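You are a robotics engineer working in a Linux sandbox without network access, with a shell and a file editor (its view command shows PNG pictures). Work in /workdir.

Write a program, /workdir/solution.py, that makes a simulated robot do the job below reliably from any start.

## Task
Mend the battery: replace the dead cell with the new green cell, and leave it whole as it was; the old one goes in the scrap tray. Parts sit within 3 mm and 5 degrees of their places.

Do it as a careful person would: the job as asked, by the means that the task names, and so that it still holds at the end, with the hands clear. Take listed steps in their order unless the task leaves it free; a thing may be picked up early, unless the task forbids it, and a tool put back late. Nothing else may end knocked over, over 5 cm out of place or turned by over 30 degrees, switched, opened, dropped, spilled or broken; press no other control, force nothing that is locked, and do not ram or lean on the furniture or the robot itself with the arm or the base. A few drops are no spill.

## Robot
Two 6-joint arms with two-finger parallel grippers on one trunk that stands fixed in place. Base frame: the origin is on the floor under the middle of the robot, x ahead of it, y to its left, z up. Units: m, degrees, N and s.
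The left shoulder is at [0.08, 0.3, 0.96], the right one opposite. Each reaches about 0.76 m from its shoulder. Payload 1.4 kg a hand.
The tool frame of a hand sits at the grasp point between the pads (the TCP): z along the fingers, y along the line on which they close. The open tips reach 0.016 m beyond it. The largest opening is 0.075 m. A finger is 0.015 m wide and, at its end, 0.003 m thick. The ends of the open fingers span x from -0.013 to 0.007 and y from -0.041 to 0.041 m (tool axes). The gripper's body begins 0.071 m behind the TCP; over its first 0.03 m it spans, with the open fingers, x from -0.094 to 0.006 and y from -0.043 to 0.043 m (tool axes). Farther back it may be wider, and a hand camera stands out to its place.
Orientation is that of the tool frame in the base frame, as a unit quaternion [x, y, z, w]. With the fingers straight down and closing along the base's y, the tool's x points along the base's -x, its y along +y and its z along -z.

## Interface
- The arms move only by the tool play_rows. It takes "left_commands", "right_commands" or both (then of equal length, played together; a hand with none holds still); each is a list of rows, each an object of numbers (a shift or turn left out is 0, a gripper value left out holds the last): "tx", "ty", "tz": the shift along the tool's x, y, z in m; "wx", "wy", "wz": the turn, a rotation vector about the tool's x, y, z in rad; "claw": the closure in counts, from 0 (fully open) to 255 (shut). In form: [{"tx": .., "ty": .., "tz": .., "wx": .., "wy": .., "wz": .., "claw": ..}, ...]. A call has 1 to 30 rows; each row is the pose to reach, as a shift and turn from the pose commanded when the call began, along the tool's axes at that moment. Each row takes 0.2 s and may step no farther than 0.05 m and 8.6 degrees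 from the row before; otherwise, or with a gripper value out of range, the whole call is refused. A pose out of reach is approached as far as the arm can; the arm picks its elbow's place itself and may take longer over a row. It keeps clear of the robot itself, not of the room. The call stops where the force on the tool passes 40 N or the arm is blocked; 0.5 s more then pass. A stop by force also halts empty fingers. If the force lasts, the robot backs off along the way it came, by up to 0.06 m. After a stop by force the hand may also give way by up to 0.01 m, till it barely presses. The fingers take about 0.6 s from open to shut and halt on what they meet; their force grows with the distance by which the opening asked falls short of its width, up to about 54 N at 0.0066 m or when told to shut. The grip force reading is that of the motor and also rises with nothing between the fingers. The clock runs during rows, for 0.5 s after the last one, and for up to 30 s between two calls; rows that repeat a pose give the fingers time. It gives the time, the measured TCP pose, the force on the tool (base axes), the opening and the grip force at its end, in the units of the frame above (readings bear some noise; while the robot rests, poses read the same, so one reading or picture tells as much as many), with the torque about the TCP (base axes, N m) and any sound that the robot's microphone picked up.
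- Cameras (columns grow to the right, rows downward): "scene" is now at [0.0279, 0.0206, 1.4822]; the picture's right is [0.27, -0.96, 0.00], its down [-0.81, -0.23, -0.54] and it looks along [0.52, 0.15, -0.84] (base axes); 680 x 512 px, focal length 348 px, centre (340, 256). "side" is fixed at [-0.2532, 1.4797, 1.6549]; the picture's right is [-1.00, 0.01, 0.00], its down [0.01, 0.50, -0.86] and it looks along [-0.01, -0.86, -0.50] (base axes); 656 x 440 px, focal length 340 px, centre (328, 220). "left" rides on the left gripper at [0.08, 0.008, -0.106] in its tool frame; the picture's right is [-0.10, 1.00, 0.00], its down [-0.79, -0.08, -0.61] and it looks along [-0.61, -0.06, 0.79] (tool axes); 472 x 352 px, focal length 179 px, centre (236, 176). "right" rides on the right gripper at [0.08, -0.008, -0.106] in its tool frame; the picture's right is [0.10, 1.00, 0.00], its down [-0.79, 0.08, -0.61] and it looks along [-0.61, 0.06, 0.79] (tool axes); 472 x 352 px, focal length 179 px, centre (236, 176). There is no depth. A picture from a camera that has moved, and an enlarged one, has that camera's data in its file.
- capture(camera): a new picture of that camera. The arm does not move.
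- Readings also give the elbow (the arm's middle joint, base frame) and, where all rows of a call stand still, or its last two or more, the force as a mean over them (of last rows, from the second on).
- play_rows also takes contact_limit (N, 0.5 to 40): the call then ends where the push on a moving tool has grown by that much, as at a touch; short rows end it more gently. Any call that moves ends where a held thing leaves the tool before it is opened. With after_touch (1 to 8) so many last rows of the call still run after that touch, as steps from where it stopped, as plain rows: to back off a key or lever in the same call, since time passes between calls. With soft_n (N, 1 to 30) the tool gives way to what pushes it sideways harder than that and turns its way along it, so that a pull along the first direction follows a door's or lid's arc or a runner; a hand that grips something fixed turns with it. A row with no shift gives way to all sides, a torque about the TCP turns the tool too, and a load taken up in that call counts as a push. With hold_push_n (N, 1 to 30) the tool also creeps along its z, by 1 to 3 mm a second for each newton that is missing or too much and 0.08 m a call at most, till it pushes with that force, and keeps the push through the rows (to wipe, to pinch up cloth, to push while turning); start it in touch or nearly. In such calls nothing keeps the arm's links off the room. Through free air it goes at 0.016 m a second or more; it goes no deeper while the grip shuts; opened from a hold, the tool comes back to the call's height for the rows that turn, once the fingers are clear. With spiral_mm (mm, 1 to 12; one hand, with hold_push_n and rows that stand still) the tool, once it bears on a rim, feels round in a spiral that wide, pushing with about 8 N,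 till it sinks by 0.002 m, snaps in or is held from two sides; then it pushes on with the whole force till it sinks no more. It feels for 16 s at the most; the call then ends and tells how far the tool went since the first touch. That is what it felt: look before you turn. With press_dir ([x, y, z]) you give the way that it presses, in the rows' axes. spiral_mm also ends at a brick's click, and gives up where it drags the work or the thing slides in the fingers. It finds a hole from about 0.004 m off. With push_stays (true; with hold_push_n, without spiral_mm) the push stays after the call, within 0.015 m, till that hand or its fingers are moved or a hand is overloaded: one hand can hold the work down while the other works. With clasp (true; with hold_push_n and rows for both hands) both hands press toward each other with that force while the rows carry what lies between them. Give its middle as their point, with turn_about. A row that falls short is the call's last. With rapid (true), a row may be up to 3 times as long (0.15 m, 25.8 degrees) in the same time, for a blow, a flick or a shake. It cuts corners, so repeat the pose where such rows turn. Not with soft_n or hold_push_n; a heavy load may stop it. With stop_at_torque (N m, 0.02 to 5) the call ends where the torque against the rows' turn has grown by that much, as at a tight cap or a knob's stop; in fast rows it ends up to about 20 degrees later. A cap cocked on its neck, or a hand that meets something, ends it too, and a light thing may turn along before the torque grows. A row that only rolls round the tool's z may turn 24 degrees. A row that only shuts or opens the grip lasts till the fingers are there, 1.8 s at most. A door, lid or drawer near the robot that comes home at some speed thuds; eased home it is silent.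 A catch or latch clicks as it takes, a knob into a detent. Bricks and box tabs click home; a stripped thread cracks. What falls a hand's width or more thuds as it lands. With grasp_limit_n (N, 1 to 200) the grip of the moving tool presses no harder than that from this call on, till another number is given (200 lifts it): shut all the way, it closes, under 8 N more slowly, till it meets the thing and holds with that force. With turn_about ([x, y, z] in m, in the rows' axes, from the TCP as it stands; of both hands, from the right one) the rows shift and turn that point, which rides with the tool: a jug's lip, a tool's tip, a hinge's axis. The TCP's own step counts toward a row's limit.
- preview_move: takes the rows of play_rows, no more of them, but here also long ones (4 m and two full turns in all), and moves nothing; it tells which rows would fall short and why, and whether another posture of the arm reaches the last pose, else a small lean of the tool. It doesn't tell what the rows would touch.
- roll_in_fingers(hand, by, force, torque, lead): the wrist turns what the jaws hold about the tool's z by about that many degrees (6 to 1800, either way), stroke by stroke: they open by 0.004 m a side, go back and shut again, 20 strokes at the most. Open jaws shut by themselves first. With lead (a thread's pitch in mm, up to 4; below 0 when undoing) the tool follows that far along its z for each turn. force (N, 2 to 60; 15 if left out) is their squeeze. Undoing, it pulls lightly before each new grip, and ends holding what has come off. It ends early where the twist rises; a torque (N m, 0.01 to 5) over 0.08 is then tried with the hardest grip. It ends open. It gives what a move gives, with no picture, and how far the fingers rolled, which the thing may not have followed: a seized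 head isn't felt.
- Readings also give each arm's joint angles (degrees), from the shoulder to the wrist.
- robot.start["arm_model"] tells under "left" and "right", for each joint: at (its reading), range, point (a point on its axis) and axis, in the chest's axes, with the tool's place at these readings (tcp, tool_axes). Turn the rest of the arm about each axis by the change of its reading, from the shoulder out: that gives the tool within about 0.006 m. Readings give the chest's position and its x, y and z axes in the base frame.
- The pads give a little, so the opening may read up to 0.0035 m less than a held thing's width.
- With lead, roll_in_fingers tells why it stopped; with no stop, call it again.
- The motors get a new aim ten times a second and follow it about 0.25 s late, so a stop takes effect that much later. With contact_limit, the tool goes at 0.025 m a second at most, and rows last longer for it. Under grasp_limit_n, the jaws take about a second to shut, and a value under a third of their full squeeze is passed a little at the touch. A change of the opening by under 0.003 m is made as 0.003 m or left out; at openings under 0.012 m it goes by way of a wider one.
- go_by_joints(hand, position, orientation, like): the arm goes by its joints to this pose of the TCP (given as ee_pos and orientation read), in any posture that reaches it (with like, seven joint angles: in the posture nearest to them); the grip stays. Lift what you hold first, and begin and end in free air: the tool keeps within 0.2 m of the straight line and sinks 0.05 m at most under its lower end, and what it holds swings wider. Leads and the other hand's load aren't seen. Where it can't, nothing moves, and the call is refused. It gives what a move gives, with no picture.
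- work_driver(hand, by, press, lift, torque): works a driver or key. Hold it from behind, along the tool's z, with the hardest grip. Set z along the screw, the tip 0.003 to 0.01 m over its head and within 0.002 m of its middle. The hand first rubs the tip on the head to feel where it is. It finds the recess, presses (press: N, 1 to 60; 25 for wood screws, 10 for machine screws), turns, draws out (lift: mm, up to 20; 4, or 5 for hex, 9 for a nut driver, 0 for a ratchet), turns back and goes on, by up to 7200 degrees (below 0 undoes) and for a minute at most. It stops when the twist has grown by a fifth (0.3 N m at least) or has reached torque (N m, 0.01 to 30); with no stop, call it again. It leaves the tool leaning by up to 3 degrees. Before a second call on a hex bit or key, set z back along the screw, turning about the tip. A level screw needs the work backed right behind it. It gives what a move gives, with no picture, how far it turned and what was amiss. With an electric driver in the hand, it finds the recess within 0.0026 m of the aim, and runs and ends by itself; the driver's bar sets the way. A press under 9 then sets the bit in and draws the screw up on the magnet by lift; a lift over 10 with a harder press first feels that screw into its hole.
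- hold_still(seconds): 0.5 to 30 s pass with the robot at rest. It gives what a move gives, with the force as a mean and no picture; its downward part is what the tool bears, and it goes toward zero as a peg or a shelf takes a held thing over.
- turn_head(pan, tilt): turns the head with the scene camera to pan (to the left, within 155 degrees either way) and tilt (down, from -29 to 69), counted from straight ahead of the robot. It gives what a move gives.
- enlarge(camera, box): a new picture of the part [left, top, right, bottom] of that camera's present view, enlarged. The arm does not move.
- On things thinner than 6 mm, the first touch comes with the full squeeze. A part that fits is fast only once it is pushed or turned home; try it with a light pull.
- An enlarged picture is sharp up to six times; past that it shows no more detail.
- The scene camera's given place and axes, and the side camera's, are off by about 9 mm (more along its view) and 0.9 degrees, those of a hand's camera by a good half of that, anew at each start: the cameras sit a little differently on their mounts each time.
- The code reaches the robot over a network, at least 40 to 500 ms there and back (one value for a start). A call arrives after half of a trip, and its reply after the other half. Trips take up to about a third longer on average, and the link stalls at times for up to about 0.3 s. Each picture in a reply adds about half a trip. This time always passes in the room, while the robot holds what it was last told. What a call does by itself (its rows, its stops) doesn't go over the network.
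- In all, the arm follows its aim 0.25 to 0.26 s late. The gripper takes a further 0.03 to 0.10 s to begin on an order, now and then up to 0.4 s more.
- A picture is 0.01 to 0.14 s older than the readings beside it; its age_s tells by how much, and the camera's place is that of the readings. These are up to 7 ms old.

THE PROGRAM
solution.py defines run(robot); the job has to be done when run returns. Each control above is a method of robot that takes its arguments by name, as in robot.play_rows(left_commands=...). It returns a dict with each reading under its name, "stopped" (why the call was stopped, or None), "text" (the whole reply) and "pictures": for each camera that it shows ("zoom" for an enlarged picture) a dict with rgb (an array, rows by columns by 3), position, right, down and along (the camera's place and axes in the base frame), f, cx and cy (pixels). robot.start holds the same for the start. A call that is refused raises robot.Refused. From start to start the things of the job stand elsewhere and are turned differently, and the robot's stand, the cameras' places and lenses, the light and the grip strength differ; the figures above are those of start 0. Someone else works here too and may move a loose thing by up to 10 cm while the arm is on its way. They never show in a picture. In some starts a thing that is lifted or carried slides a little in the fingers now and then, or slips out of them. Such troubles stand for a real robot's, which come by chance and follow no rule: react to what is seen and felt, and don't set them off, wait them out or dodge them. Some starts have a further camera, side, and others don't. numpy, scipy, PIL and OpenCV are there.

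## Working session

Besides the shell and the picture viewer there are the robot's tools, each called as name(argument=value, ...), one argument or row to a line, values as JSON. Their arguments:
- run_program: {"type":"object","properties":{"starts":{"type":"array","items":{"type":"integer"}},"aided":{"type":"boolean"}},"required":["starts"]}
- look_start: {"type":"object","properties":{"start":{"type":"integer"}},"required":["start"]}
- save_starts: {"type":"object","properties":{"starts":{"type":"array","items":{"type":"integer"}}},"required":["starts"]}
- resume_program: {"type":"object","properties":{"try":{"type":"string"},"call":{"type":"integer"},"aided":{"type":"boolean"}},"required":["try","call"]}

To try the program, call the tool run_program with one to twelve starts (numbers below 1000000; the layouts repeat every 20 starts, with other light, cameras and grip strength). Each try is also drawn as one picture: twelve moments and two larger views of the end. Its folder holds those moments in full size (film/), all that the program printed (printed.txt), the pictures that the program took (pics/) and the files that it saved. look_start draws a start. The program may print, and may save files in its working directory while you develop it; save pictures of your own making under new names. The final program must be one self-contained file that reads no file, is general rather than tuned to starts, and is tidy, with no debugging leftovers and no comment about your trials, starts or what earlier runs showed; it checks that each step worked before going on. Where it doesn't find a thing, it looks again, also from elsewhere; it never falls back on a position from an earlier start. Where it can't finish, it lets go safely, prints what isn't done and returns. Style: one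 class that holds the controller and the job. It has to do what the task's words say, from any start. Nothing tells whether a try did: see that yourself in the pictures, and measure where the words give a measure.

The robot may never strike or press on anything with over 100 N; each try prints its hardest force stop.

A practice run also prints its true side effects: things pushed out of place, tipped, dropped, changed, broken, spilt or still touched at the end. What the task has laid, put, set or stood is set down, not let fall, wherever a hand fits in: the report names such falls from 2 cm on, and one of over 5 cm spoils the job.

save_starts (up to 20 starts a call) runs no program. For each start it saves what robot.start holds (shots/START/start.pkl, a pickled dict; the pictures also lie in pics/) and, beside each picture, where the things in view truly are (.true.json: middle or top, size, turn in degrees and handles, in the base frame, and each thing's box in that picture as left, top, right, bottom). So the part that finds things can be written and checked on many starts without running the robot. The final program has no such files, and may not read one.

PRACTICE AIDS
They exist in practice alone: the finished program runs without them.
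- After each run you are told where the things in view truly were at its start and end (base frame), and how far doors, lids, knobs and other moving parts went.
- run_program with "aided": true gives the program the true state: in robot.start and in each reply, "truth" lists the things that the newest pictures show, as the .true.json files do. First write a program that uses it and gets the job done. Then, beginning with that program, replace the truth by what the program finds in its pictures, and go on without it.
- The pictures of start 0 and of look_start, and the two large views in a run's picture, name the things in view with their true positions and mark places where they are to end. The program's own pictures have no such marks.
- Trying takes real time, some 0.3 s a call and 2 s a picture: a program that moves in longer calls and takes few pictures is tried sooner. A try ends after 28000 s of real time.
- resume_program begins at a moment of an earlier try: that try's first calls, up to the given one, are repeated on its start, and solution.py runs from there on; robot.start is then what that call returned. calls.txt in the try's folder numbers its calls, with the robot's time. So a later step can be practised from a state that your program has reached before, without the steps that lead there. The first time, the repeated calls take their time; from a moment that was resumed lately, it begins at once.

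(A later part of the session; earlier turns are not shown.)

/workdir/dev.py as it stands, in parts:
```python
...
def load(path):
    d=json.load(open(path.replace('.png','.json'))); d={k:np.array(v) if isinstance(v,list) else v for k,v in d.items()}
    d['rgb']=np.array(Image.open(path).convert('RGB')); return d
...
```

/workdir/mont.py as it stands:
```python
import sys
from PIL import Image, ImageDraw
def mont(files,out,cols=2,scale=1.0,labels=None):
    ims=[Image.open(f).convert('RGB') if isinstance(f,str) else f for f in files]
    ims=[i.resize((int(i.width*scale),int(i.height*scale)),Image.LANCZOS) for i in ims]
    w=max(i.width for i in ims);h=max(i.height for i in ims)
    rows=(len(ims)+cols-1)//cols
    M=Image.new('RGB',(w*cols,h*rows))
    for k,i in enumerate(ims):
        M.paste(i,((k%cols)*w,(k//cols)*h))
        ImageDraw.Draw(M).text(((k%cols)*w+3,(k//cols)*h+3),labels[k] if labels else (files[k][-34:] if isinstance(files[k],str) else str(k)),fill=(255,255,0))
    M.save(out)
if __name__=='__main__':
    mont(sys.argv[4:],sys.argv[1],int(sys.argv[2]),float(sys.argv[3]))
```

```bash
cd /workdir && cat vis.py && cat model.py && cat dev.py
```

```text
import cv2
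import numpy as np
from itertools import product
from types import SimpleNamespace
from scipy.spatial import ConvexHull
from scipy.spatial.transform import Rotation as Rot

TABLE_Z = 0.74
UP = np.array([0.0, 0.0, 1.0])
BENCH, BLACK, WHITE, GREEN, RED, BROWN, PINK, GREY, OTHER = range(9)
BENCH_RGB = np.array([100.0, 123.0, 144.0])
# per colour: mean and spread of log(R/G) and log(B/G), then the range of brightness
COLOURS = {BENCH: (-0.21, 0.07, 0.16, 0.07, 0.42, 1.5), BLACK: (0.02, 0.16, -0.03, 0.19, 0.0, 0.62),
           WHITE: (0.0, 0.07, -0.02, 0.08, 0.85, 9.0), GREEN: (-0.65, 0.36, -0.55, 0.30, 0.2, 2.2),
           RED: (1.2, 0.5, -0.08, 0.2, 0.25, 1.7), BROWN: (0.42, 0.17, -0.62, 0.30, 0.25, 1.7),
           PINK: (0.36, 0.13, 0.11, 0.08, 0.5, 2.0), GREY: (0.0, 0.1, 0.0, 0.12, 0.0, 0.9)}


def hull(corners, colour, bevel=0.0):
    """A convex solid from its corners in mm, grown by a rounded bevel."""
    corners = np.array(corners, float) / 1000.0
    shape = ConvexHull(corners)
    normals, creases = shape.equations[:, :3], []
    for i, neighbours in enumerate(shape.neighbors):
        for k, j in enumerate(neighbours):
            if j > i and normals[i] @ normals[j] < 0.9999:
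                creases.append((*corners[np.delete(shape.simplices[i], k)], normals[i], normals[j]))
    planes = np.unique(shape.equations.round(7), axis=0) - [0, 0, 0, bevel / 1000.0]
    return SimpleNamespace(planes=planes, creases=creases, radius=bevel / 1000.0, colour=colour, axis=None)


def box(x, y, z, colour, bevel=0.0):
    """A box from its spans in mm."""
    return hull(list(product(*[(min(span) + bevel, max(span) - bevel) for span in (x, y, z)])), colour, bevel)


def rod(x, y, z, radius, colour):
    """A cylinder along x, in mm."""
    axis = np.array([[x[0], y, z], [x[1], y, z]]) / 1000.0
    planes = np.array([[-1, 0, 0, axis[0, 0]], [1, 0, 0, -axis[1, 0]]])
    return SimpleNamespace(planes=planes, creases=[], radius=radius / 1000.0, colour=colour, axis=axis)


def frame(p, R, solids=(), spread=None):
    """A body or camera; with spread (3 in m, 3 in degrees) a fit may move it about that far."""
    return SimpleNamespace(p=np.array(p, float), R=np.array(R, float), solids=list(solids), spread=spread)


def unit(v):
    return np.asarray(v, float) / np.linalg.norm(v, axis=-1, keepdims=True)


def turn(vector):
    return Rot.from_rotvec(vector).as_matrix()


def about_z(degrees):
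    return turn(UP * np.radians(degrees))


def camera_of(picture):
    axes = np.stack([picture["right"], picture["down"], picture["along"]], 1)
    return frame(picture["position"], Rot.from_matrix(axes).as_matrix())


def bench_gain(rgb):
    """Gains that give the bench top its standard colour."""
    pixels = cv2.blur(rgb, (3, 3))[::2, ::2].reshape(-1, 3).astype(float)
    r, g, b = pixels.T
    blue = (b > 1.1 * r) & (g > 1.06 * r) & (b > 0.98 * g) & (b < 1.9 * r) & (g > 55)
    if blue.sum() < 200:
        return np.ones(3)
    return BENCH_RGB / np.median(pixels[blue], 0)


def likeness(rgb):
    """How well balanced pixels match each colour, from 0 to 1, along a new last axis."""
    r, g, b = np.moveaxis(rgb + 4.0, -1, 0)
    u, v, light = np.log(r / g), np.log(b / g), (r + g + b - 12.0) / BENCH_RGB.sum()
    out = np.zeros(rgb.shape[:-1] + (OTHER + 1,), np.float32)
    for colour, (u0, du, v0, dv, dim, bright) in COLOURS.items():
        far = ((u - u0) / du) ** 2 + ((v - v0) / dv) ** 2
        out[..., colour] = np.clip(np.minimum(light - dim, bright - light) / 0.12 + 0.5, 0, 1) / (1 + (far / 3) ** 3)
    out[..., BLACK] = np.maximum(out[..., BLACK], np.clip((0.3 - light) / 0.08, 0, 1))
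    out[..., WHITE] = np.maximum(out[..., WHITE], np.clip((np.minimum(np.minimum(r, g), b) - 185) / 20, 0, 1))
    return out


def view_of(picture, camera, gain=None):
    gain = bench_gain(picture["rgb"]) if gain is None else gain
    rgb = (picture["rgb"] * gain).astype(np.float32)
    return SimpleNamespace(rgb=rgb, camera=camera, gain=gain, f=picture["f"],
                           centre=np.array([picture["cx"], picture["cy"]]) - 0.5, size=np.array(rgb.shape[1::-1]))


def project(view, points):
    local = (np.asarray(points) - view.camera.p) @ view.camera.R
    return view.centre + view.f * local[..., :2] / np.maximum(local[..., 2:], 1e-3)


def rays(view, pixels):
    flat = (np.asarray(pixels, float) - view.centre) / view.f
    return unit(np.concatenate([flat, np.ones(flat.shape[:-1] + (1,))], -1) @ view.camera.R.T)


def on_plane(view, pixels, height):
    way = rays(view, pixels)
    return view.camera.p + way * (height - view.camera.p[2]) / np.minimum(way[..., 2:], -1e-3)


def sample(image, pixels):
    flat = np.asarray(pixels, np.float32).reshape(len(pixels), -1, 2)
    out = cv2.remap(image, flat[..., 0], flat[..., 1], cv2.INTER_LINEAR, borderMode=cv2.BORDER_REPLICATE)
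    return out.reshape(np.shape(pixels)[:-1] + image.shape[2:])


def cast(origin, ways, bodies):
    """Distance and colour of what each ray meets first; past the bodies lies the bench."""
    depth = (TABLE_Z - origin[2]) / np.minimum(ways[:, 2], -1e-6)
    colour = np.full(len(ways), BENCH)
    for body in bodies:
        start, way = (origin - body.p) @ body.R, ways @ body.R
        for solid in body.solids:
            rate = solid.planes[:, :3] @ way.T
            meet = -(solid.planes[:, :3] @ start + solid.planes[:, 3])[:, None] / np.where(rate == 0, 1e-12, rate)
            near, far = np.where(rate < 0, meet, -9.0).max(0), np.where(rate >= 0, meet, 9.0).min(0)
            if solid.axis is not None:
                off = (start - solid.axis[0])[1:]
                square, half = (way[:, 1:] ** 2).sum(1), way[:, 1:] @ off
                chord = np.sqrt(np.maximum(half ** 2 - square * (off @ off - solid.radius ** 2), 0))
                near, far = np.maximum(near, (-half - chord) / square), np.minimum(far, (chord - half) / square)
            hit = (near < far) & (near > 0) & (near < depth)
            depth, colour = np.where(hit, near, depth), np.where(hit, solid.colour, colour)
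    return depth, colour


def outline(solid, eye, step):
    """Points and tangents along the outline of a solid as seen from the eye, in its body's axes."""
    points, tangents = [np.zeros((0, 3))], [np.zeros((0, 3))]
    lines = [(a, b, m + n) for a, b, m, n in solid.creases
             if ((eye - a) @ m > solid.radius) != ((eye - a) @ n > solid.radius)]
    if solid.axis is not None:
        angle = np.linspace(0, 2 * np.pi, int(np.clip(9 * solid.radius / step, 10, 36)), endpoint=False)
        ring = np.stack([0 * angle, np.cos(angle), np.sin(angle)], 1)
        for end, sign in zip(solid.axis, (-1, 1)):
            lines.append((*solid.axis, sign * np.cross([1, 0, 0], eye - end)))
            points.append(end + ring * solid.radius)
            tangents.append(np.cross([1, 0, 0], ring))
    for a, b, outward in lines:
        length, along = np.linalg.norm(b - a), unit(b - a)
        count = int(np.clip(length / step, 1, 60))
        sight = eye - a - along * ((eye - a) @ along)
        side = unit(np.cross(along, sight))
        slant = min(solid.radius / np.linalg.norm(sight), 1.0)
        bulge = solid.radius * (side * np.sign(side @ outward) * np.sqrt(1 - slant ** 2) + unit(sight) * slant)
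        points.append(a + bulge + np.outer((np.arange(count) + 0.7) / (count + 0.4), b - a))
        tangents.append(np.tile(along, (count, 1)))
    return np.vstack(points), np.vstack(tangents)


def edges(view, body, bodies):
    """The points of a body's outline that should show between two known colours."""
    eye = view.camera.p
    step = 7 * np.linalg.norm(body.p - eye) / view.f
    parts = [outline(solid, (eye - body.p) @ body.R, step) for solid in body.solids]
    local, tangent = np.vstack([p for p, _ in parts]), np.vstack([t for _, t in parts])
    world = body.p + local @ body.R.T
    pixel = project(view, world)
    along = project(view, world + 1e-4 * tangent @ body.R.T) - pixel
    keep = ((pixel > 5) & (pixel < view.size - 6)).all(1) & (np.linalg.norm(along, axis=1) > 1e-4)
    local, world, pixel, along = local[keep], world[keep], pixel[keep], unit(along[keep])
    normal = along[:, ::-1] * [1, -1]
    offsets = np.array([-3.5, -1.8, 0, 1.8, 3.5])
    depth, colour = cast(eye, rays(view, pixel[:, None] + normal[:, None] * offsets[:, None]).reshape(-1, 3), bodies)
    depth, colour = depth.reshape(-1, 5), colour.reshape(-1, 5)
    keep = ((depth[:, 2] > np.linalg.norm(world - eye, axis=1) - 0.003) & (colour != OTHER).all(1)
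            & (colour[:, 0] == colour[:, 1]) & (colour[:, 3] == colour[:, 4]) & (colour[:, 1] != colour[:, 3]))
    return SimpleNamespace(view=view, body=body, local=local[keep], pixel=pixel[keep], normal=normal[keep],
                           sides=colour[keep][:, [1, 3]])


def measure(edge, reach):
    """Looks across each expected edge for the step between its two colours."""
    count = len(edge.pixel)
    edge.found, edge.good = edge.pixel, np.zeros(count, bool)
    if not count:
        return edge
    offsets = np.arange(-reach - 4, reach + 5)
    spots = edge.pixel[:, None] + edge.normal[:, None] * offsets[:, None]
    along = edge.normal[:, None, ::-1] * [1, -1]
    profile = sum(sample(edge.view.rgb, spots + k * along) for k in (-1.5, 0, 1.5)) / 3
    like, rows = likeness(profile), np.arange(count)
    before, after = like[rows, :, edge.sides[:, 0]], like[rows, :, edge.sides[:, 1]]
    match = np.minimum(before[:, :-8] + before[:, 1:-7] + before[:, 2:-6], after[:, 6:-2] + after[:, 7:-1] + after[:, 8:]) / 3
    slope = np.linalg.norm(profile[:, 5:-3] - profile[:, 3:-5], axis=2)
    best = np.argmax(match * slope * (1 - 0.3 * (offsets[4:-4] / reach) ** 2), 1)
    window = profile[rows[:, None], best[:, None] + np.arange(1, 8)]
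    step = window[:, 5:].mean(1) - window[:, :2].mean(1)
    rise = np.maximum((np.diff(window, axis=1) * step[:, None]).sum(2), 0)
    rise = np.maximum(rise - 0.2 * rise.max(1, keepdims=True), 0)
    shift = offsets[4:-4][best] + rise @ (np.arange(6) - 2.5) / (rise.sum(1) + 1e-9)
    edge.found = edge.pixel + edge.normal * shift[:, None]
    edge.good = ((match[rows, best] > 0.45) & (slope[rows, best] > 14)
                 & ((edge.found > 3) & (edge.found < edge.view.size - 4)).all(1))
    return edge


def misfit(edge):
    world = edge.body.p + edge.local @ edge.body.R.T
    return ((project(edge.view, world) - edge.found) * edge.normal).sum(1), world


def fit(views, bodies, reaches, blockers=()):
    """Moves the free bodies and cameras till the bodies' outlines lie on the edges in the views.

    Each reach is one round's search range in m. Every body gets .score, the share of its expected edge that
    was found, and .count, how many points those are.
    """
    free = list({id(f): f for f in list(bodies) + [v.camera for v in views] if f.spread is not None}.values())
    slot = {id(f): 6 * i for i, f in enumerate(free)}
    prior = [(f.p.copy(), f.R.copy()) for f in free]
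    stiffness = np.concatenate([np.r_[f.spread[:3], np.radians(f.spread[3:])] for f in free]) ** -2.0
    for reach in reaches:
        found = []
        for view in views:
            for body in bodies:
                pixels = int(np.clip(reach * view.f / np.linalg.norm(body.p - view.camera.p), 2, 60))
                edge = measure(edges(view, body, list(bodies) + list(blockers)), pixels)
                edge.reach = pixels
                found.append(edge)
        for soft in (0.6, 0.4, 0.25, 0.15, 0.1):
            away = np.concatenate([np.r_[f.p - p, Rot.from_matrix(f.R @ R.T).as_rotvec()] for f, (p, R) in zip(free, prior)])
            matrix, pull = np.diag(stiffness), stiffness * away
            for edge in found:
                error, world = misfit(edge)
                camera = edge.view.camera
                local = (world - camera.p) @ camera.R
                slope = np.c_[edge.normal, -(edge.normal * local[:, :2]).sum(1) / local[:, 2]]
                slope = (slope * edge.view.f / local[:, 2:]) @ camera.R.T
                rows = np.zeros((len(error), len(pull)))
                for moved, sign in ((edge.body, 1), (camera, -1)):
                    if id(moved) in slot:
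                        rows[:, slot[id(moved)]:slot[id(moved)] + 6] = sign * np.c_[slope, np.cross(world - moved.p, slope)]
                noise = np.hypot(1.0, 0.0007 * edge.view.f / local[:, 2])
                scale = np.maximum(soft * edge.reach, 0.6 * noise)
                weight = edge.good / (1 + (error / scale) ** 2) ** 2 / noise ** 2
                matrix, pull = matrix + rows.T @ (rows * weight[:, None]), pull + rows.T @ (weight * error)
            for f, change in zip(free, -np.linalg.solve(matrix, pull).reshape(-1, 6)):
                f.p, f.R = f.p + change[:3], turn(change[3:]) @ f.R
    doubt = np.sqrt(np.diag(np.linalg.inv(matrix)))
    for f in free:
        f.doubt = doubt[slot[id(f)]:slot[id(f)] + 6]
    for edge in found:
        slack = max(1.0, 0.0007 * edge.view.f / np.linalg.norm(edge.body.p - edge.view.camera.p))
        edge.good &= np.abs(misfit(edge)[0]) < slack
    for body in bodies:
        good = np.concatenate([edge.good for edge in found if edge.body is body])
        body.count, body.score = int(good.sum()), good.sum() / max(len(good), 1)
    return found


def swing_onto(view, bodies, blockers, degrees):
    """Turns the view's camera, by that much at most, so that the bodies' colours best match the picture."""
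    shrink = max(1.0, view.f / 180.0)
    reach = int(np.radians(degrees) * view.f / shrink * 1.3) + 1
    size = (view.size / shrink).astype(int)
    like = likeness(cv2.resize(view.rgb, tuple(size), interpolation=cv2.INTER_AREA))
    grid = (np.stack(np.meshgrid(*map(np.arange, size)), -1) + 0.5) * view.size / size - 0.5
    ways = rays(view, grid).reshape(-1, 3)
    hidden = cast(view.camera.p, ways, blockers)[1].reshape(size[::-1]) != BENCH
    like[cv2.dilate(hidden.astype(np.uint8), np.ones((5, 5), np.uint8)) > 0] = 0.3
    like = np.pad(like, ((reach, reach), (reach, reach), (0, 0)), constant_values=0.3)
    colour = cast(view.camera.p, ways, bodies)[1].reshape(size[::-1]).astype(np.uint8)
    colour[cv2.dilate((colour != BENCH).astype(np.uint8), np.ones((15, 15), np.uint8)) == 0] = OTHER
    middle = (view.centre + 0.5) / shrink - 0.5
    best = (-1.0, 0.0, np.zeros(2))
    for roll in np.arange(-degrees, degrees + 0.1, degrees / 3):
        rolled = cv2.warpAffine(colour, cv2.getRotationMatrix2D(tuple(middle), roll, 1), tuple(size),
                                flags=cv2.INTER_NEAREST, borderValue=OTHER)
        score = np.zeros((2 * reach + 1,) * 2, np.float32)
        for c in set(np.unique(rolled)) - {OTHER}:
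            mask = (rolled == c).astype(np.float32)
            score += cv2.matchTemplate(np.ascontiguousarray(like[..., c]), mask, cv2.TM_CCORR) / np.sqrt(mask.sum() + 30)
        row, column = np.unravel_index(np.argmax(score), score.shape)
        if score[row, column] > best[0]:
            best = (score[row, column], roll, np.array([column, row]) - reach)
    spots = np.argwhere((colour != OTHER) & (colour != BENCH))[:, ::-1].astype(float)
    if len(spots) > 10:
        moved = np.c_[spots, np.ones(len(spots))] @ cv2.getRotationMatrix2D(tuple(middle), best[1], 1).T + best[2]
        old, new = (rays(view, (s + 0.5) * shrink - 0.5) for s in (spots, moved))
        view.camera.R = Rot.align_vectors(old, new)[0].as_matrix() @ view.camera.R
from vis import *
G=dict(con_x=154,con_y0=-17,con_y1=17,con_z=16,post_in=107.5,post_out=116,post_w=10,post_z=31,tab_in=106,tab_out=120,tab_y0=18,tab_y1=22,tab_z=13,
 pcb_x=100,pcb_y0=10,pcb_y1=21,pcb_z=9,row=-4,pitch=70.5,cell_r=9.2,cell_z=17.2,band0=23,band1=31,cell_h=32,strip_x=113,strip_w=7,strip_z0=27,strip_z1=30,han_x=35,han_w=6.5,han_z=40,
 bev=0.8,base_x=124,base_y=25,base_z=8,cov_bev=1.5,lab_x0=-75,lab_x1=75,lab_y=17,cov_z=44,cov_x=124,cov_y=25,mark0=12,mark1=30,mark_w=3)
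def cell_solids(g,x,y,z,colour):
    return [rod((x-g['cell_h'],x+g['band0']),y,z,g['cell_r'],colour),rod((x+g['band0'],x+g['band1']),y,z,g['cell_r'],RED)]
def shell_solids(g,cells=(GREEN,BROWN,GREEN)):
    s=[box((-g['base_x'],g['base_x']),(-g['base_y'],g['base_y']),(0,g['base_z']),BLACK,g['bev']),box((120,g['con_x']),(g['con_y0'],g['con_y1']),(0,g['con_z']),BLACK,g['bev']),
       box((-g['pcb_x'],g['pcb_x']),(g['pcb_y0'],g['pcb_y1']),(8,g['pcb_z']),GREEN)]
    for e in (-1,1):
        s.append(box(sorted((e*g['post_in'],e*g['post_out'])),(g['row']-g['post_w'],g['row']+g['post_w']),(8,g['strip_z0']),BLACK))
        s.append(box((e*114,e*g['post_out']),(g['row']-g['post_w'],g['row']+g['post_w']),(27,g['post_z']),BLACK))
        for k in (-1,1):
            s.append(box(sorted((e*g['tab_in'],e*g['tab_out'])),sorted((k*g['tab_y0'],k*g['tab_y1'])),(8,g['tab_z']),BLACK,0.5))
    for i,c in enumerate(cells):
        x=(i-1)*g['pitch']
        if c is not None: s+=cell_solids(g,x,g['row'],g['cell_z'],c)
        else: s.append(box((x+g['mark0'],x+g['mark1']),(g['row']-g['mark_w'],g['row']+g['mark_w']),(8,8.2),RED))
    return s
def strip_solids(g):
    return [box((-g['strip_x'],g['strip_x']),(g['row']-g['strip_w'],g['row']+g['strip_w']),(g['strip_z0'],g['strip_z1']),WHITE,0.3),box((-g['han_x'],g['han_x']),(g['row']-g['han_w'],g['row']+g['han_w']),(g['strip_z1'],g['han_z']),WHITE,0.5)]
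def cover_solids(g):
    return [box((-g['cov_x'],g['cov_x']),(-g['cov_y'],g['cov_y']),(8,g['cov_z']),BLACK,g['cov_bev']),box((g['lab_x0'],g['lab_x1']),(-g['lab_y'],g['lab_y']),(g['cov_z'],g['cov_z']+0.1),WHITE)]

G.update(t0=-1,t1=5,ty=2.5,bx=-13,bz=4,cx=6,cy=6,cz=-4,dx=6,dy=32,dz=-56,ex=-66,ez=-62)
def finger_solids(g,w,colour=GREY):
    out=[]
    for k in (-1,1):
        P=lambda pts:[(x,k*(w*500+y),z) for x,y,z in pts]
        mid=[(g['bx'],0,g['bz']),(g['cx'],g['cy'],g['cz']),(g['cx'],0,g['cz'])]
        out.append(hull(P([(x,y,16) for x in (g['t0'],g['t1']) for y in (0,g['ty'])]+mid),colour))
        out.append(hull(P(mid+[(g['dx'],0,g['dz']),(g['dx'],g['dy'],g['dz']),(g['ex'],0,g['ez']),(g['ex'],8,g['ez'])]),colour))
    return out
def palm(): return [box((-96,10),(-70,70),(-110,-52),OTHER)]
def tool_of(r,h='left'): return np.array(r[h+'_ee_pos']),Rot.from_quat(r[h+'_orientation']).as_matrix()
import json,glob,pickle,os
import numpy as np,cv2
from PIL import Image
from vis import *
def load(path):
    d=json.load(open(path.replace('.png','.json'))); d={k:np.array(v) if isinstance(v,list) else v for k,v in d.items()}
    d['rgb']=np.array(Image.open(path).convert('RGB')); return d
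def draw(view,found,scale=1,wire=(),crop=None):
    im=np.clip(view.rgb,0,255).astype(np.uint8)
    im=(255*(im/255.)**0.7).astype(np.uint8)
    im=cv2.resize(im,None,fx=scale,fy=scale,interpolation=cv2.INTER_CUBIC)
    S=lambda p:tuple(int(round(x)) for x in np.clip((p+0.5)*scale-0.5,-9999,9999))
    for b in wire:
        for s in b.solids:
            for p,q,_,_ in s.creases:
                uv=project(view,b.p+np.array([p,q])@b.R.T); cv2.line(im,S(uv[0]),S(uv[1]),(255,255,0),1)
    for e in found:
        if e.view is not view: continue
        P=project(view,e.body.p+e.local@e.body.R.T)
        for p,g in zip(P,e.good): cv2.circle(im,S(p),1,(0,255,255) if g else (255,0,255),-1)
    im=Image.fromarray(im)
    return im.crop([c*scale for c in crop]) if crop else im
def eul(R): return Rot.from_matrix(R).as_euler('xyz',degrees=True).round(2)
def rv(R): return np.degrees(Rot.from_matrix(R).as_rotvec()).round(2)
def classes(view):
    L=likeness(cv2.blur(view.rgb,(2,2))); pal=np.array([[60,120,255],[0,0,0],[255,255,255],[0,255,0],[255,0,0],[255,150,0],[255,150,255],[90,90,90],[128,128,128]],np.uint8)
    L[...,OTHER]=0.4; L[...,GREY]*=0.6
    return Image.fromarray(pal[L.argmax(-1)])

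def geofit(sets,G,names,sig,rounds=4,reach=0.002):
    """sets: list of (views, make_bodies(g), blockers); cameras free. Gauss-Newton on g by numeric differences."""
    import vis
    G0=dict(G)
    for it in range(rounds):
        H=np.diag(1/np.array([sig.get(n,3.) for n in names])**2); r=H@np.array([G[n]-G0[n] for n in names]); tot=0;sq=0
        for views,make,blockers in sets:
            bodies=make(G); cam=views[0].camera; keepp=(cam.p.copy(),cam.R.copy())
            found=fit(views,bodies,[reach,reach*0.7],blockers)
            rows=[];err=[];wt=[];JC=[]
            pert=[make({**G,n:G[n]+0.02}) for n in names]
            for e in found:
                if not len(e.local): continue
                k=[i for i,b in enumerate(bodies) if b is e.body][0]; v=e.view
                eye=(cam.p-e.body.p)@e.body.R; step=7*np.linalg.norm(e.body.p-cam.p)/v.f
                base=[outline(s,eye,step) for s in e.body.solids]
                allp=np.vstack([p for p,_ in base]); own=np.concatenate([[i]*len(p) for i,(p,_) in enumerate(base)])
                from scipy.spatial import cKDTree
                idx=cKDTree(allp).query(e.local)[1]; L=allp[idx]; own=own[idx]
                er,world=misfit(e); loc=(world-cam.p)@cam.R
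                sl=np.c_[e.normal,-(e.normal*loc[:,:2]).sum(1)/loc[:,2]]; sl=(sl*v.f/loc[:,2:])@cam.R.T
                J=np.zeros((len(L),len(names)))
                for j,pb in enumerate(pert):
                    for i,(s0,s1) in enumerate(zip(e.body.solids,pb[k].solids)):
                        m=own==i
                        if not m.any() or (s0.planes.shape==s1.planes.shape and np.allclose(s0.planes,s1.planes,atol=1e-8) and s0.radius==s1.radius and (s0.axis is None or np.allclose(s0.axis,s1.axis,atol=1e-9))): continue
                        P=outline(s1,eye,step)[0]
                        if not len(P): continue
                        dd,ii=cKDTree(P).query(L[m]); dv=(P[ii]-L[m])*(dd<1e-4)[:,None]
                        J[m,j]=(dv@e.body.R.T*sl[m]).sum(1)/0.02
                noise=np.hypot(1,0.0007*v.f/loc[:,2])
                ok=measure(e,e.reach).good
                rows.append(J);err.append(er);wt.append(ok/(1+(er/noise)**2)**2/noise**2);JC.append(-np.c_[sl,np.cross(world-cam.p,sl)])
                tot+=e.good.sum(); sq+=(np.minimum(np.abs(er/v.f*loc[:,2]),0.001)[e.good]**2).sum()
            J=np.vstack(rows);C=np.vstack(JC);er=np.concatenate(err);w=np.concatenate(wt)
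            st=np.r_[cam.spread[:3],np.radians(cam.spread[3:])]**-2.0
            away=np.r_[cam.p-cam.home[0],Rot.from_matrix(cam.R@cam.home[1].T).as_rotvec()] if hasattr(cam,'home') else np.zeros(6)
            CC=np.linalg.inv(C.T@(C*w[:,None])+np.diag(st)); JCm=J.T@(C*w[:,None])
            H+=J.T@(J*w[:,None])-JCm@CC@JCm.T; r+=J.T@(w*er)-JCm@CC@(C.T@(w*er)+st*away)
        d=-np.linalg.solve(H,r); sd=np.sqrt(np.diag(np.linalg.inv(H)))
        for n,x in zip(names,d): G[n]=float(G[n]+np.clip(x,-4,4))
        print(it,tot,'rms mm',round(1000*np.sqrt(sq/tot),3),flush=True)
    print(', '.join(f'{n}={G[n]:.2f}(±{s:.2f})' for n,s in zip(names,sd)))
```

```bash
cd /workdir && cat e7.py && cat t2.py && cat t4.py && cat topmap.py && ls runs shots/0 && cat shots/0/*scene*.true.json | head -c 5000
```

```text
def run(robot):
    b=Base(robot); data=[]
    c=b.truth['black battery cover']; C=np.array(c['centre']); yaw=c['yaw']; ax=hv(yaw); lat=hv(yaw+90)
    A=Arm(robot.start['arm_model']['left'],np.array(robot.start['chest position']))
    def snap(cam,zoom=None):
        p=b.cap(cam); pics=[p]
        if zoom: pics.append(b.zoom(cam,zoom))
        data.append(dict(cam=cam,pics=pics,r={k:v for k,v in b.r.items() if k not in('pictures','truth')}))
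    rng=np.random.default_rng(int(C[0]*1000))
    b.shift([-0.03,-0.15,0],h='right')
    n=0
    for trial in range(400):
        head=yaw+rng.choice([0,0,90,-90,45])+rng.uniform(-15,15); lean=rng.uniform(-5,30)
        P=C+ax*rng.uniform(-0.1,0.05)+lat*rng.uniform(-0.06,0.02)+hv(head)*rng.uniform(-0.02,0.04); P[2]=rng.uniform(0.84,0.9)
        R=down(head,lean)
        q,e=A.ik(P,R)
        q=np.degrees(q)
        if e>1e-3 or q[2]<20 or abs(q[3])>78 or abs(q[5])>110: continue
        if Rot.from_matrix(R@b.pose()[1].T).magnitude()>2.6: continue
        b.move(P,R); snap('left',[118,30,354,206] if n%3==0 else None); n+=1
        if n==14: break
    b.move([0.25,0.42,0.97],down(0))
    for cl in (0,130,255):
        b.grip(cl,n=4); snap('left',[157,100,315,218])
    sc=b.cap('scene'); data.append(dict(cam='scene',pics=[sc,b.zoom_at('scene',sc,C,150),b.zoom_at('scene',sc,C+0.07*ax,75),b.zoom_at('scene',sc,C-0.07*ax,75)]))
    pickle.dump(dict(data=data,truth=b.truth,model=robot.start['arm_model']),open('data.pkl','wb'))
from dev import *
from model import *
from mont import mont
D='runs/009_start3/pics/'
groups=[['046_zoom','047_zoom','048_zoom','049_zoom'],['051_left'],['054_left','055_zoom','056_zoom','057_zoom'],['059_left']]
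R=about_z(-59); body=frame(np.array([0.442,0.049,0.74])-0.015*R[:,0],R,shell_solids(G)+strip_solids(G))
V={}
for g in groups:
    p=load(D+g[0]+'.png'); cam=camera_of(p); c0=camera_of(p); gain=bench_gain(p['rgb'])
    vs=[view_of(load(D+n+'.png'),cam,gain) for n in g]
    cam.spread=[0.01]*3+([1]*3 if 'zoom' in g[0] else [4]*3)
    fit(vs[:1],[body],[0.02,0.015,0.01,0.005,0.003]); found=fit(vs,[body],[0.003,0.002,0.0015])
    print(g[0],body.score,body.count,(cam.p-c0.p).round(4),rv(cam.R@c0.R.T))
    for n,v in zip(g,vs): V[n]=draw(v,found,1.5 if 'left' in n or n>'05' else 1,[body])
mont([V[k] for k in ('047_zoom','049_zoom','055_zoom','057_zoom')],'v/a.png',2,1.2)
from dev import *
from model import *
from mont import mont
import copy
sets=[];tools=[]
def add(pics,r,h,gain=None):
    p,R=tool_of(r,h); c=camera_of(pics[0]); cam=frame(R.T@(c.p-p)*1,R.T@c.R)
    # put the tool upright far above the bench
    R0=np.diag([-1.,1,-1]); p0=np.array([0,0,1.2]); cam=frame(p0+R0@cam.p,R0@cam.R,spread=[0.004]*3+[0.4]*3); cam.home=(cam.p.copy(),cam.R.copy())
    g=bench_gain(pics[0]['rgb']); vs=[view_of(x,cam,g) for x in pics]; w=r[h+'_width']
    make=lambda g,w=w:[frame(p0,R0,finger_solids(g,w))]
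    bl=[frame(p0,R0,palm())]
    return vs,make,bl
for s in (3,6,14):
    D=pickle.load(open(f'runs/014_start{s}/data.pkl','rb'))['data']
    for d in D[-4:-1]: sets.append(add(d['pics'],d['r'],'left'))
for s in range(20):
    d=pickle.load(open(f'shots/{s}/start.pkl','rb')); sets.append(add([d['pictures']['left']],d,'left'))
for vs,make,bl in sets: fit(vs[:1],make(G),[0.012,0.008,0.004],bl)
geofit(sets,G,'t0 t1 ty bx bz cx cy cz dx dy ex'.split(),dict(t1=1,cx=1,dx=2,ex=8,dy=8),rounds=7,reach=0.003)
ims=[]
for k,(vs,make,bl) in enumerate(sets):
    cam=vs[0].camera; b=make(G); f=fit(vs,b,[0.002,0.001],bl)
    if k<9: print(k,b[0].score.round(2),b[0].count,((cam.p-cam.home[0])*1000).round(1),rv(cam.R@cam.home[1].T))
    if k in(0,1): ims+=[draw(vs[0],f,1.3,b+bl),draw(vs[1],f,1.3,b)]
print(np.mean([(vs[0].camera.p-vs[0].camera.home[0])*1000 for vs,_,_ in sets[9:]],0),np.std([(vs[0].camera.p-vs[0].camera.home[0])*1000 for vs,_,_ in sets[9:]],0))
mont(ims,'v/a.png',2)
import pickle,numpy as np,cv2,json,glob
from lib0 import proj
from mont import mont
from PIL import Image
ims=[]
for s in range(20):
    d=pickle.load(open(f'shots/{s}/start.pkl','rb'))
    res=0.002
    xs=np.arange(0.9,0.1,-res); ys=np.arange(0.6,-0.3,-res)
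    X,Y=np.meshgrid(xs,ys,indexing='ij')
    P=np.stack([X,Y,np.full_like(X,0.74)],-1)
    p=d['pictures']['scene']
    uv=proj(p,P).astype(np.float32)
    im=cv2.remap(p['rgb'],uv[...,0],uv[...,1],cv2.INTER_LINEAR)
    T={}
    for f in glob.glob(f'shots/{s}/pics/*.true.json'):
        for t in json.load(open(f))['things']:
            if 'centre' in t: T[t['name']]=t
    for n,t in T.items():
        a=np.radians(t['yaw']);R=np.array([[np.cos(a),-np.sin(a)],[np.sin(a),np.cos(a)]])
        c=np.array([[1,1],[1,-1],[-1,-1],[-1,1]])*np.array(t['size'][:2])/2@R.T+t['centre'][:2]
        cv2.polylines(im,[np.stack([(0.6-c[:,1])/res,(0.9-c[:,0])/res],-1).astype(np.int32)],True,(255,255,0),1)
    cv2.circle(im,(int(0.3/res),int(0.84/res)),int(0.49/res),(0,255,255),1)
    cv2.circle(im,(int(0.9/res),int(0.84/res)),int(0.6/res),(255,0,255),1)
    ims.append(Image.fromarray(im))
mont(ims,'v/a.png',5,0.8)
runs:
002_start0
003_start0
004_start0
005_start3
006_start3
007_start3
008_start3
009_start3
010_start3
011_start3
012_start3
013_start3
014_start14
014_start3
014_start6

shots/0:
pics
start.pklcat: 'shots/0/*scene*.true.json': No such file or directory
```

View /workdir/start0/pics/000_scene.png

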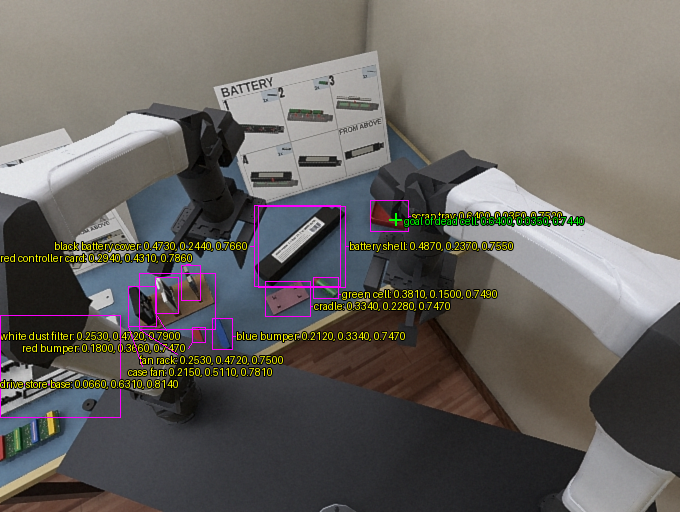

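```bash
cd /workdir && python topmap.py && python - <<'E'
import json,glob,numpy as np
for s in range(20):
    T={}
    for f in glob.glob(f'shots/{s}/pics/*.true.json'):
        for t in json.load(open(f))['things']:
            if 'centre' in t: T[t['name']]=t
    def b(n):
        t=T.get(n)
        return f"({t['centre'][0]:.2f},{t['centre'][1]:.2f},{t['yaw']:.0f})" if t else '-'
    print(s,'cover',b('black battery cover'),'cell',b('green cell'),'tray',b('scrap tray'),'cradle',b('cradle'), [ (n,b(n)) for n in T if 'leaf' in n or 'BATT' in n or 'sheet' in n][:2])
print(T.keys())
E
```

```text
0 cover (0.47,0.24,-25) cell (0.38,0.15,66) tray (0.64,0.04,90) cradle (0.33,0.23,-45) []
1 cover (0.49,0.21,-82) cell (0.40,0.07,177) tray (0.59,-0.01,-19) cradle (0.30,0.19,-45) []
2 cover (0.47,0.21,-16) cell (0.34,0.12,145) tray (0.41,0.05,43) cradle (0.30,0.17,-50) []
3 cover (0.43,0.06,-59) cell (0.53,0.11,15) tray (0.59,-0.11,-45) cradle (0.30,0.19,-45) [('leaflet', '(0.73,0.30,-60)')]
4 cover (0.50,0.29,-26) cell (0.42,0.15,-10) tray (0.50,0.03,108) cradle (0.33,0.23,-45) []
5 cover (0.48,0.24,-51) cell (0.34,0.17,-140) tray - cradle (0.39,0.19,-57) [('leaflet', '(0.68,0.33,-46)')]
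6 cover (0.43,0.26,-21) cell (0.40,0.04,-23) tray (0.56,-0.07,-45) cradle (0.26,0.23,-45) [('leaflet', '(0.73,0.36,-49)')]
7 cover (0.52,0.19,-56) cell (0.49,0.10,-52) tray (0.59,-0.11,-45) cradle (0.30,0.19,-45) [('leaflet', '(0.71,0.28,-41)')]
8 cover (0.57,0.31,-39) cell (0.44,0.16,-140) tray (0.63,0.06,-95) cradle (0.37,0.26,-45) []
9 cover (0.45,0.27,-58) cell (0.49,0.02,-131) tray (0.63,0.10,169) cradle (0.33,0.23,-45) []
10 cover (0.49,0.27,-35) cell (0.44,0.09,63) tray (0.62,0.02,-2) cradle (0.33,0.23,-45) []
11 cover (0.57,0.27,-53) cell (0.42,0.16,-71) tray (0.55,0.10,46) cradle (0.33,0.30,-45) []
12 cover (0.45,0.18,-29) cell (0.44,0.03,-130) tray (0.59,-0.11,-45) cradle (0.30,0.19,-45) [('leaflet', '(0.61,0.33,-40)')]
13 cover (0.53,0.17,-31) cell (0.36,0.16,-17) tray (0.43,0.05,-145) cradle (0.26,0.23,-45) [('leaflet', '(0.67,0.39,-28)')]
14 cover (0.38,0.32,-32) cell (0.20,0.31,-138) tray (0.54,0.15,-133) cradle (0.26,0.23,-45) []
15 cover (0.49,0.26,-62) cell (0.41,0.15,-172) tray (0.63,-0.07,-45) cradle (0.33,0.23,-45) []
16 cover (0.46,0.18,-64) cell (0.37,-0.02,-12) tray (0.57,-0.12,-77) cradle (0.33,0.09,-45) []
17 cover (0.56,0.28,-77) cell (0.42,0.41,-110) tray (0.63,-0.00,-45) cradle (0.33,0.30,-45) []
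18 cover (0.51,0.23,-55) cell (0.42,0.09,4) tray (0.63,-0.07,-45) cradle (0.33,0.23,-45) [('leaflet', '(0.72,0.36,-58)')]
19 cover (0.45,0.28,-40) cell (0.32,0.17,95) tray - cradle (0.37,0.19,-45) [('leaflet', '(0.74,0.34,-49)')]
dict_keys(['battery shell', 'green cell', 'black battery cover', 'red controller card', 'white dust filter', 'case fan', 'fan rack', 'blue bumper', 'red bumper', 'yellow bumper', 'green bumper', 'cradle', 'drive store base', 'top bar', 'leaflet'])
```

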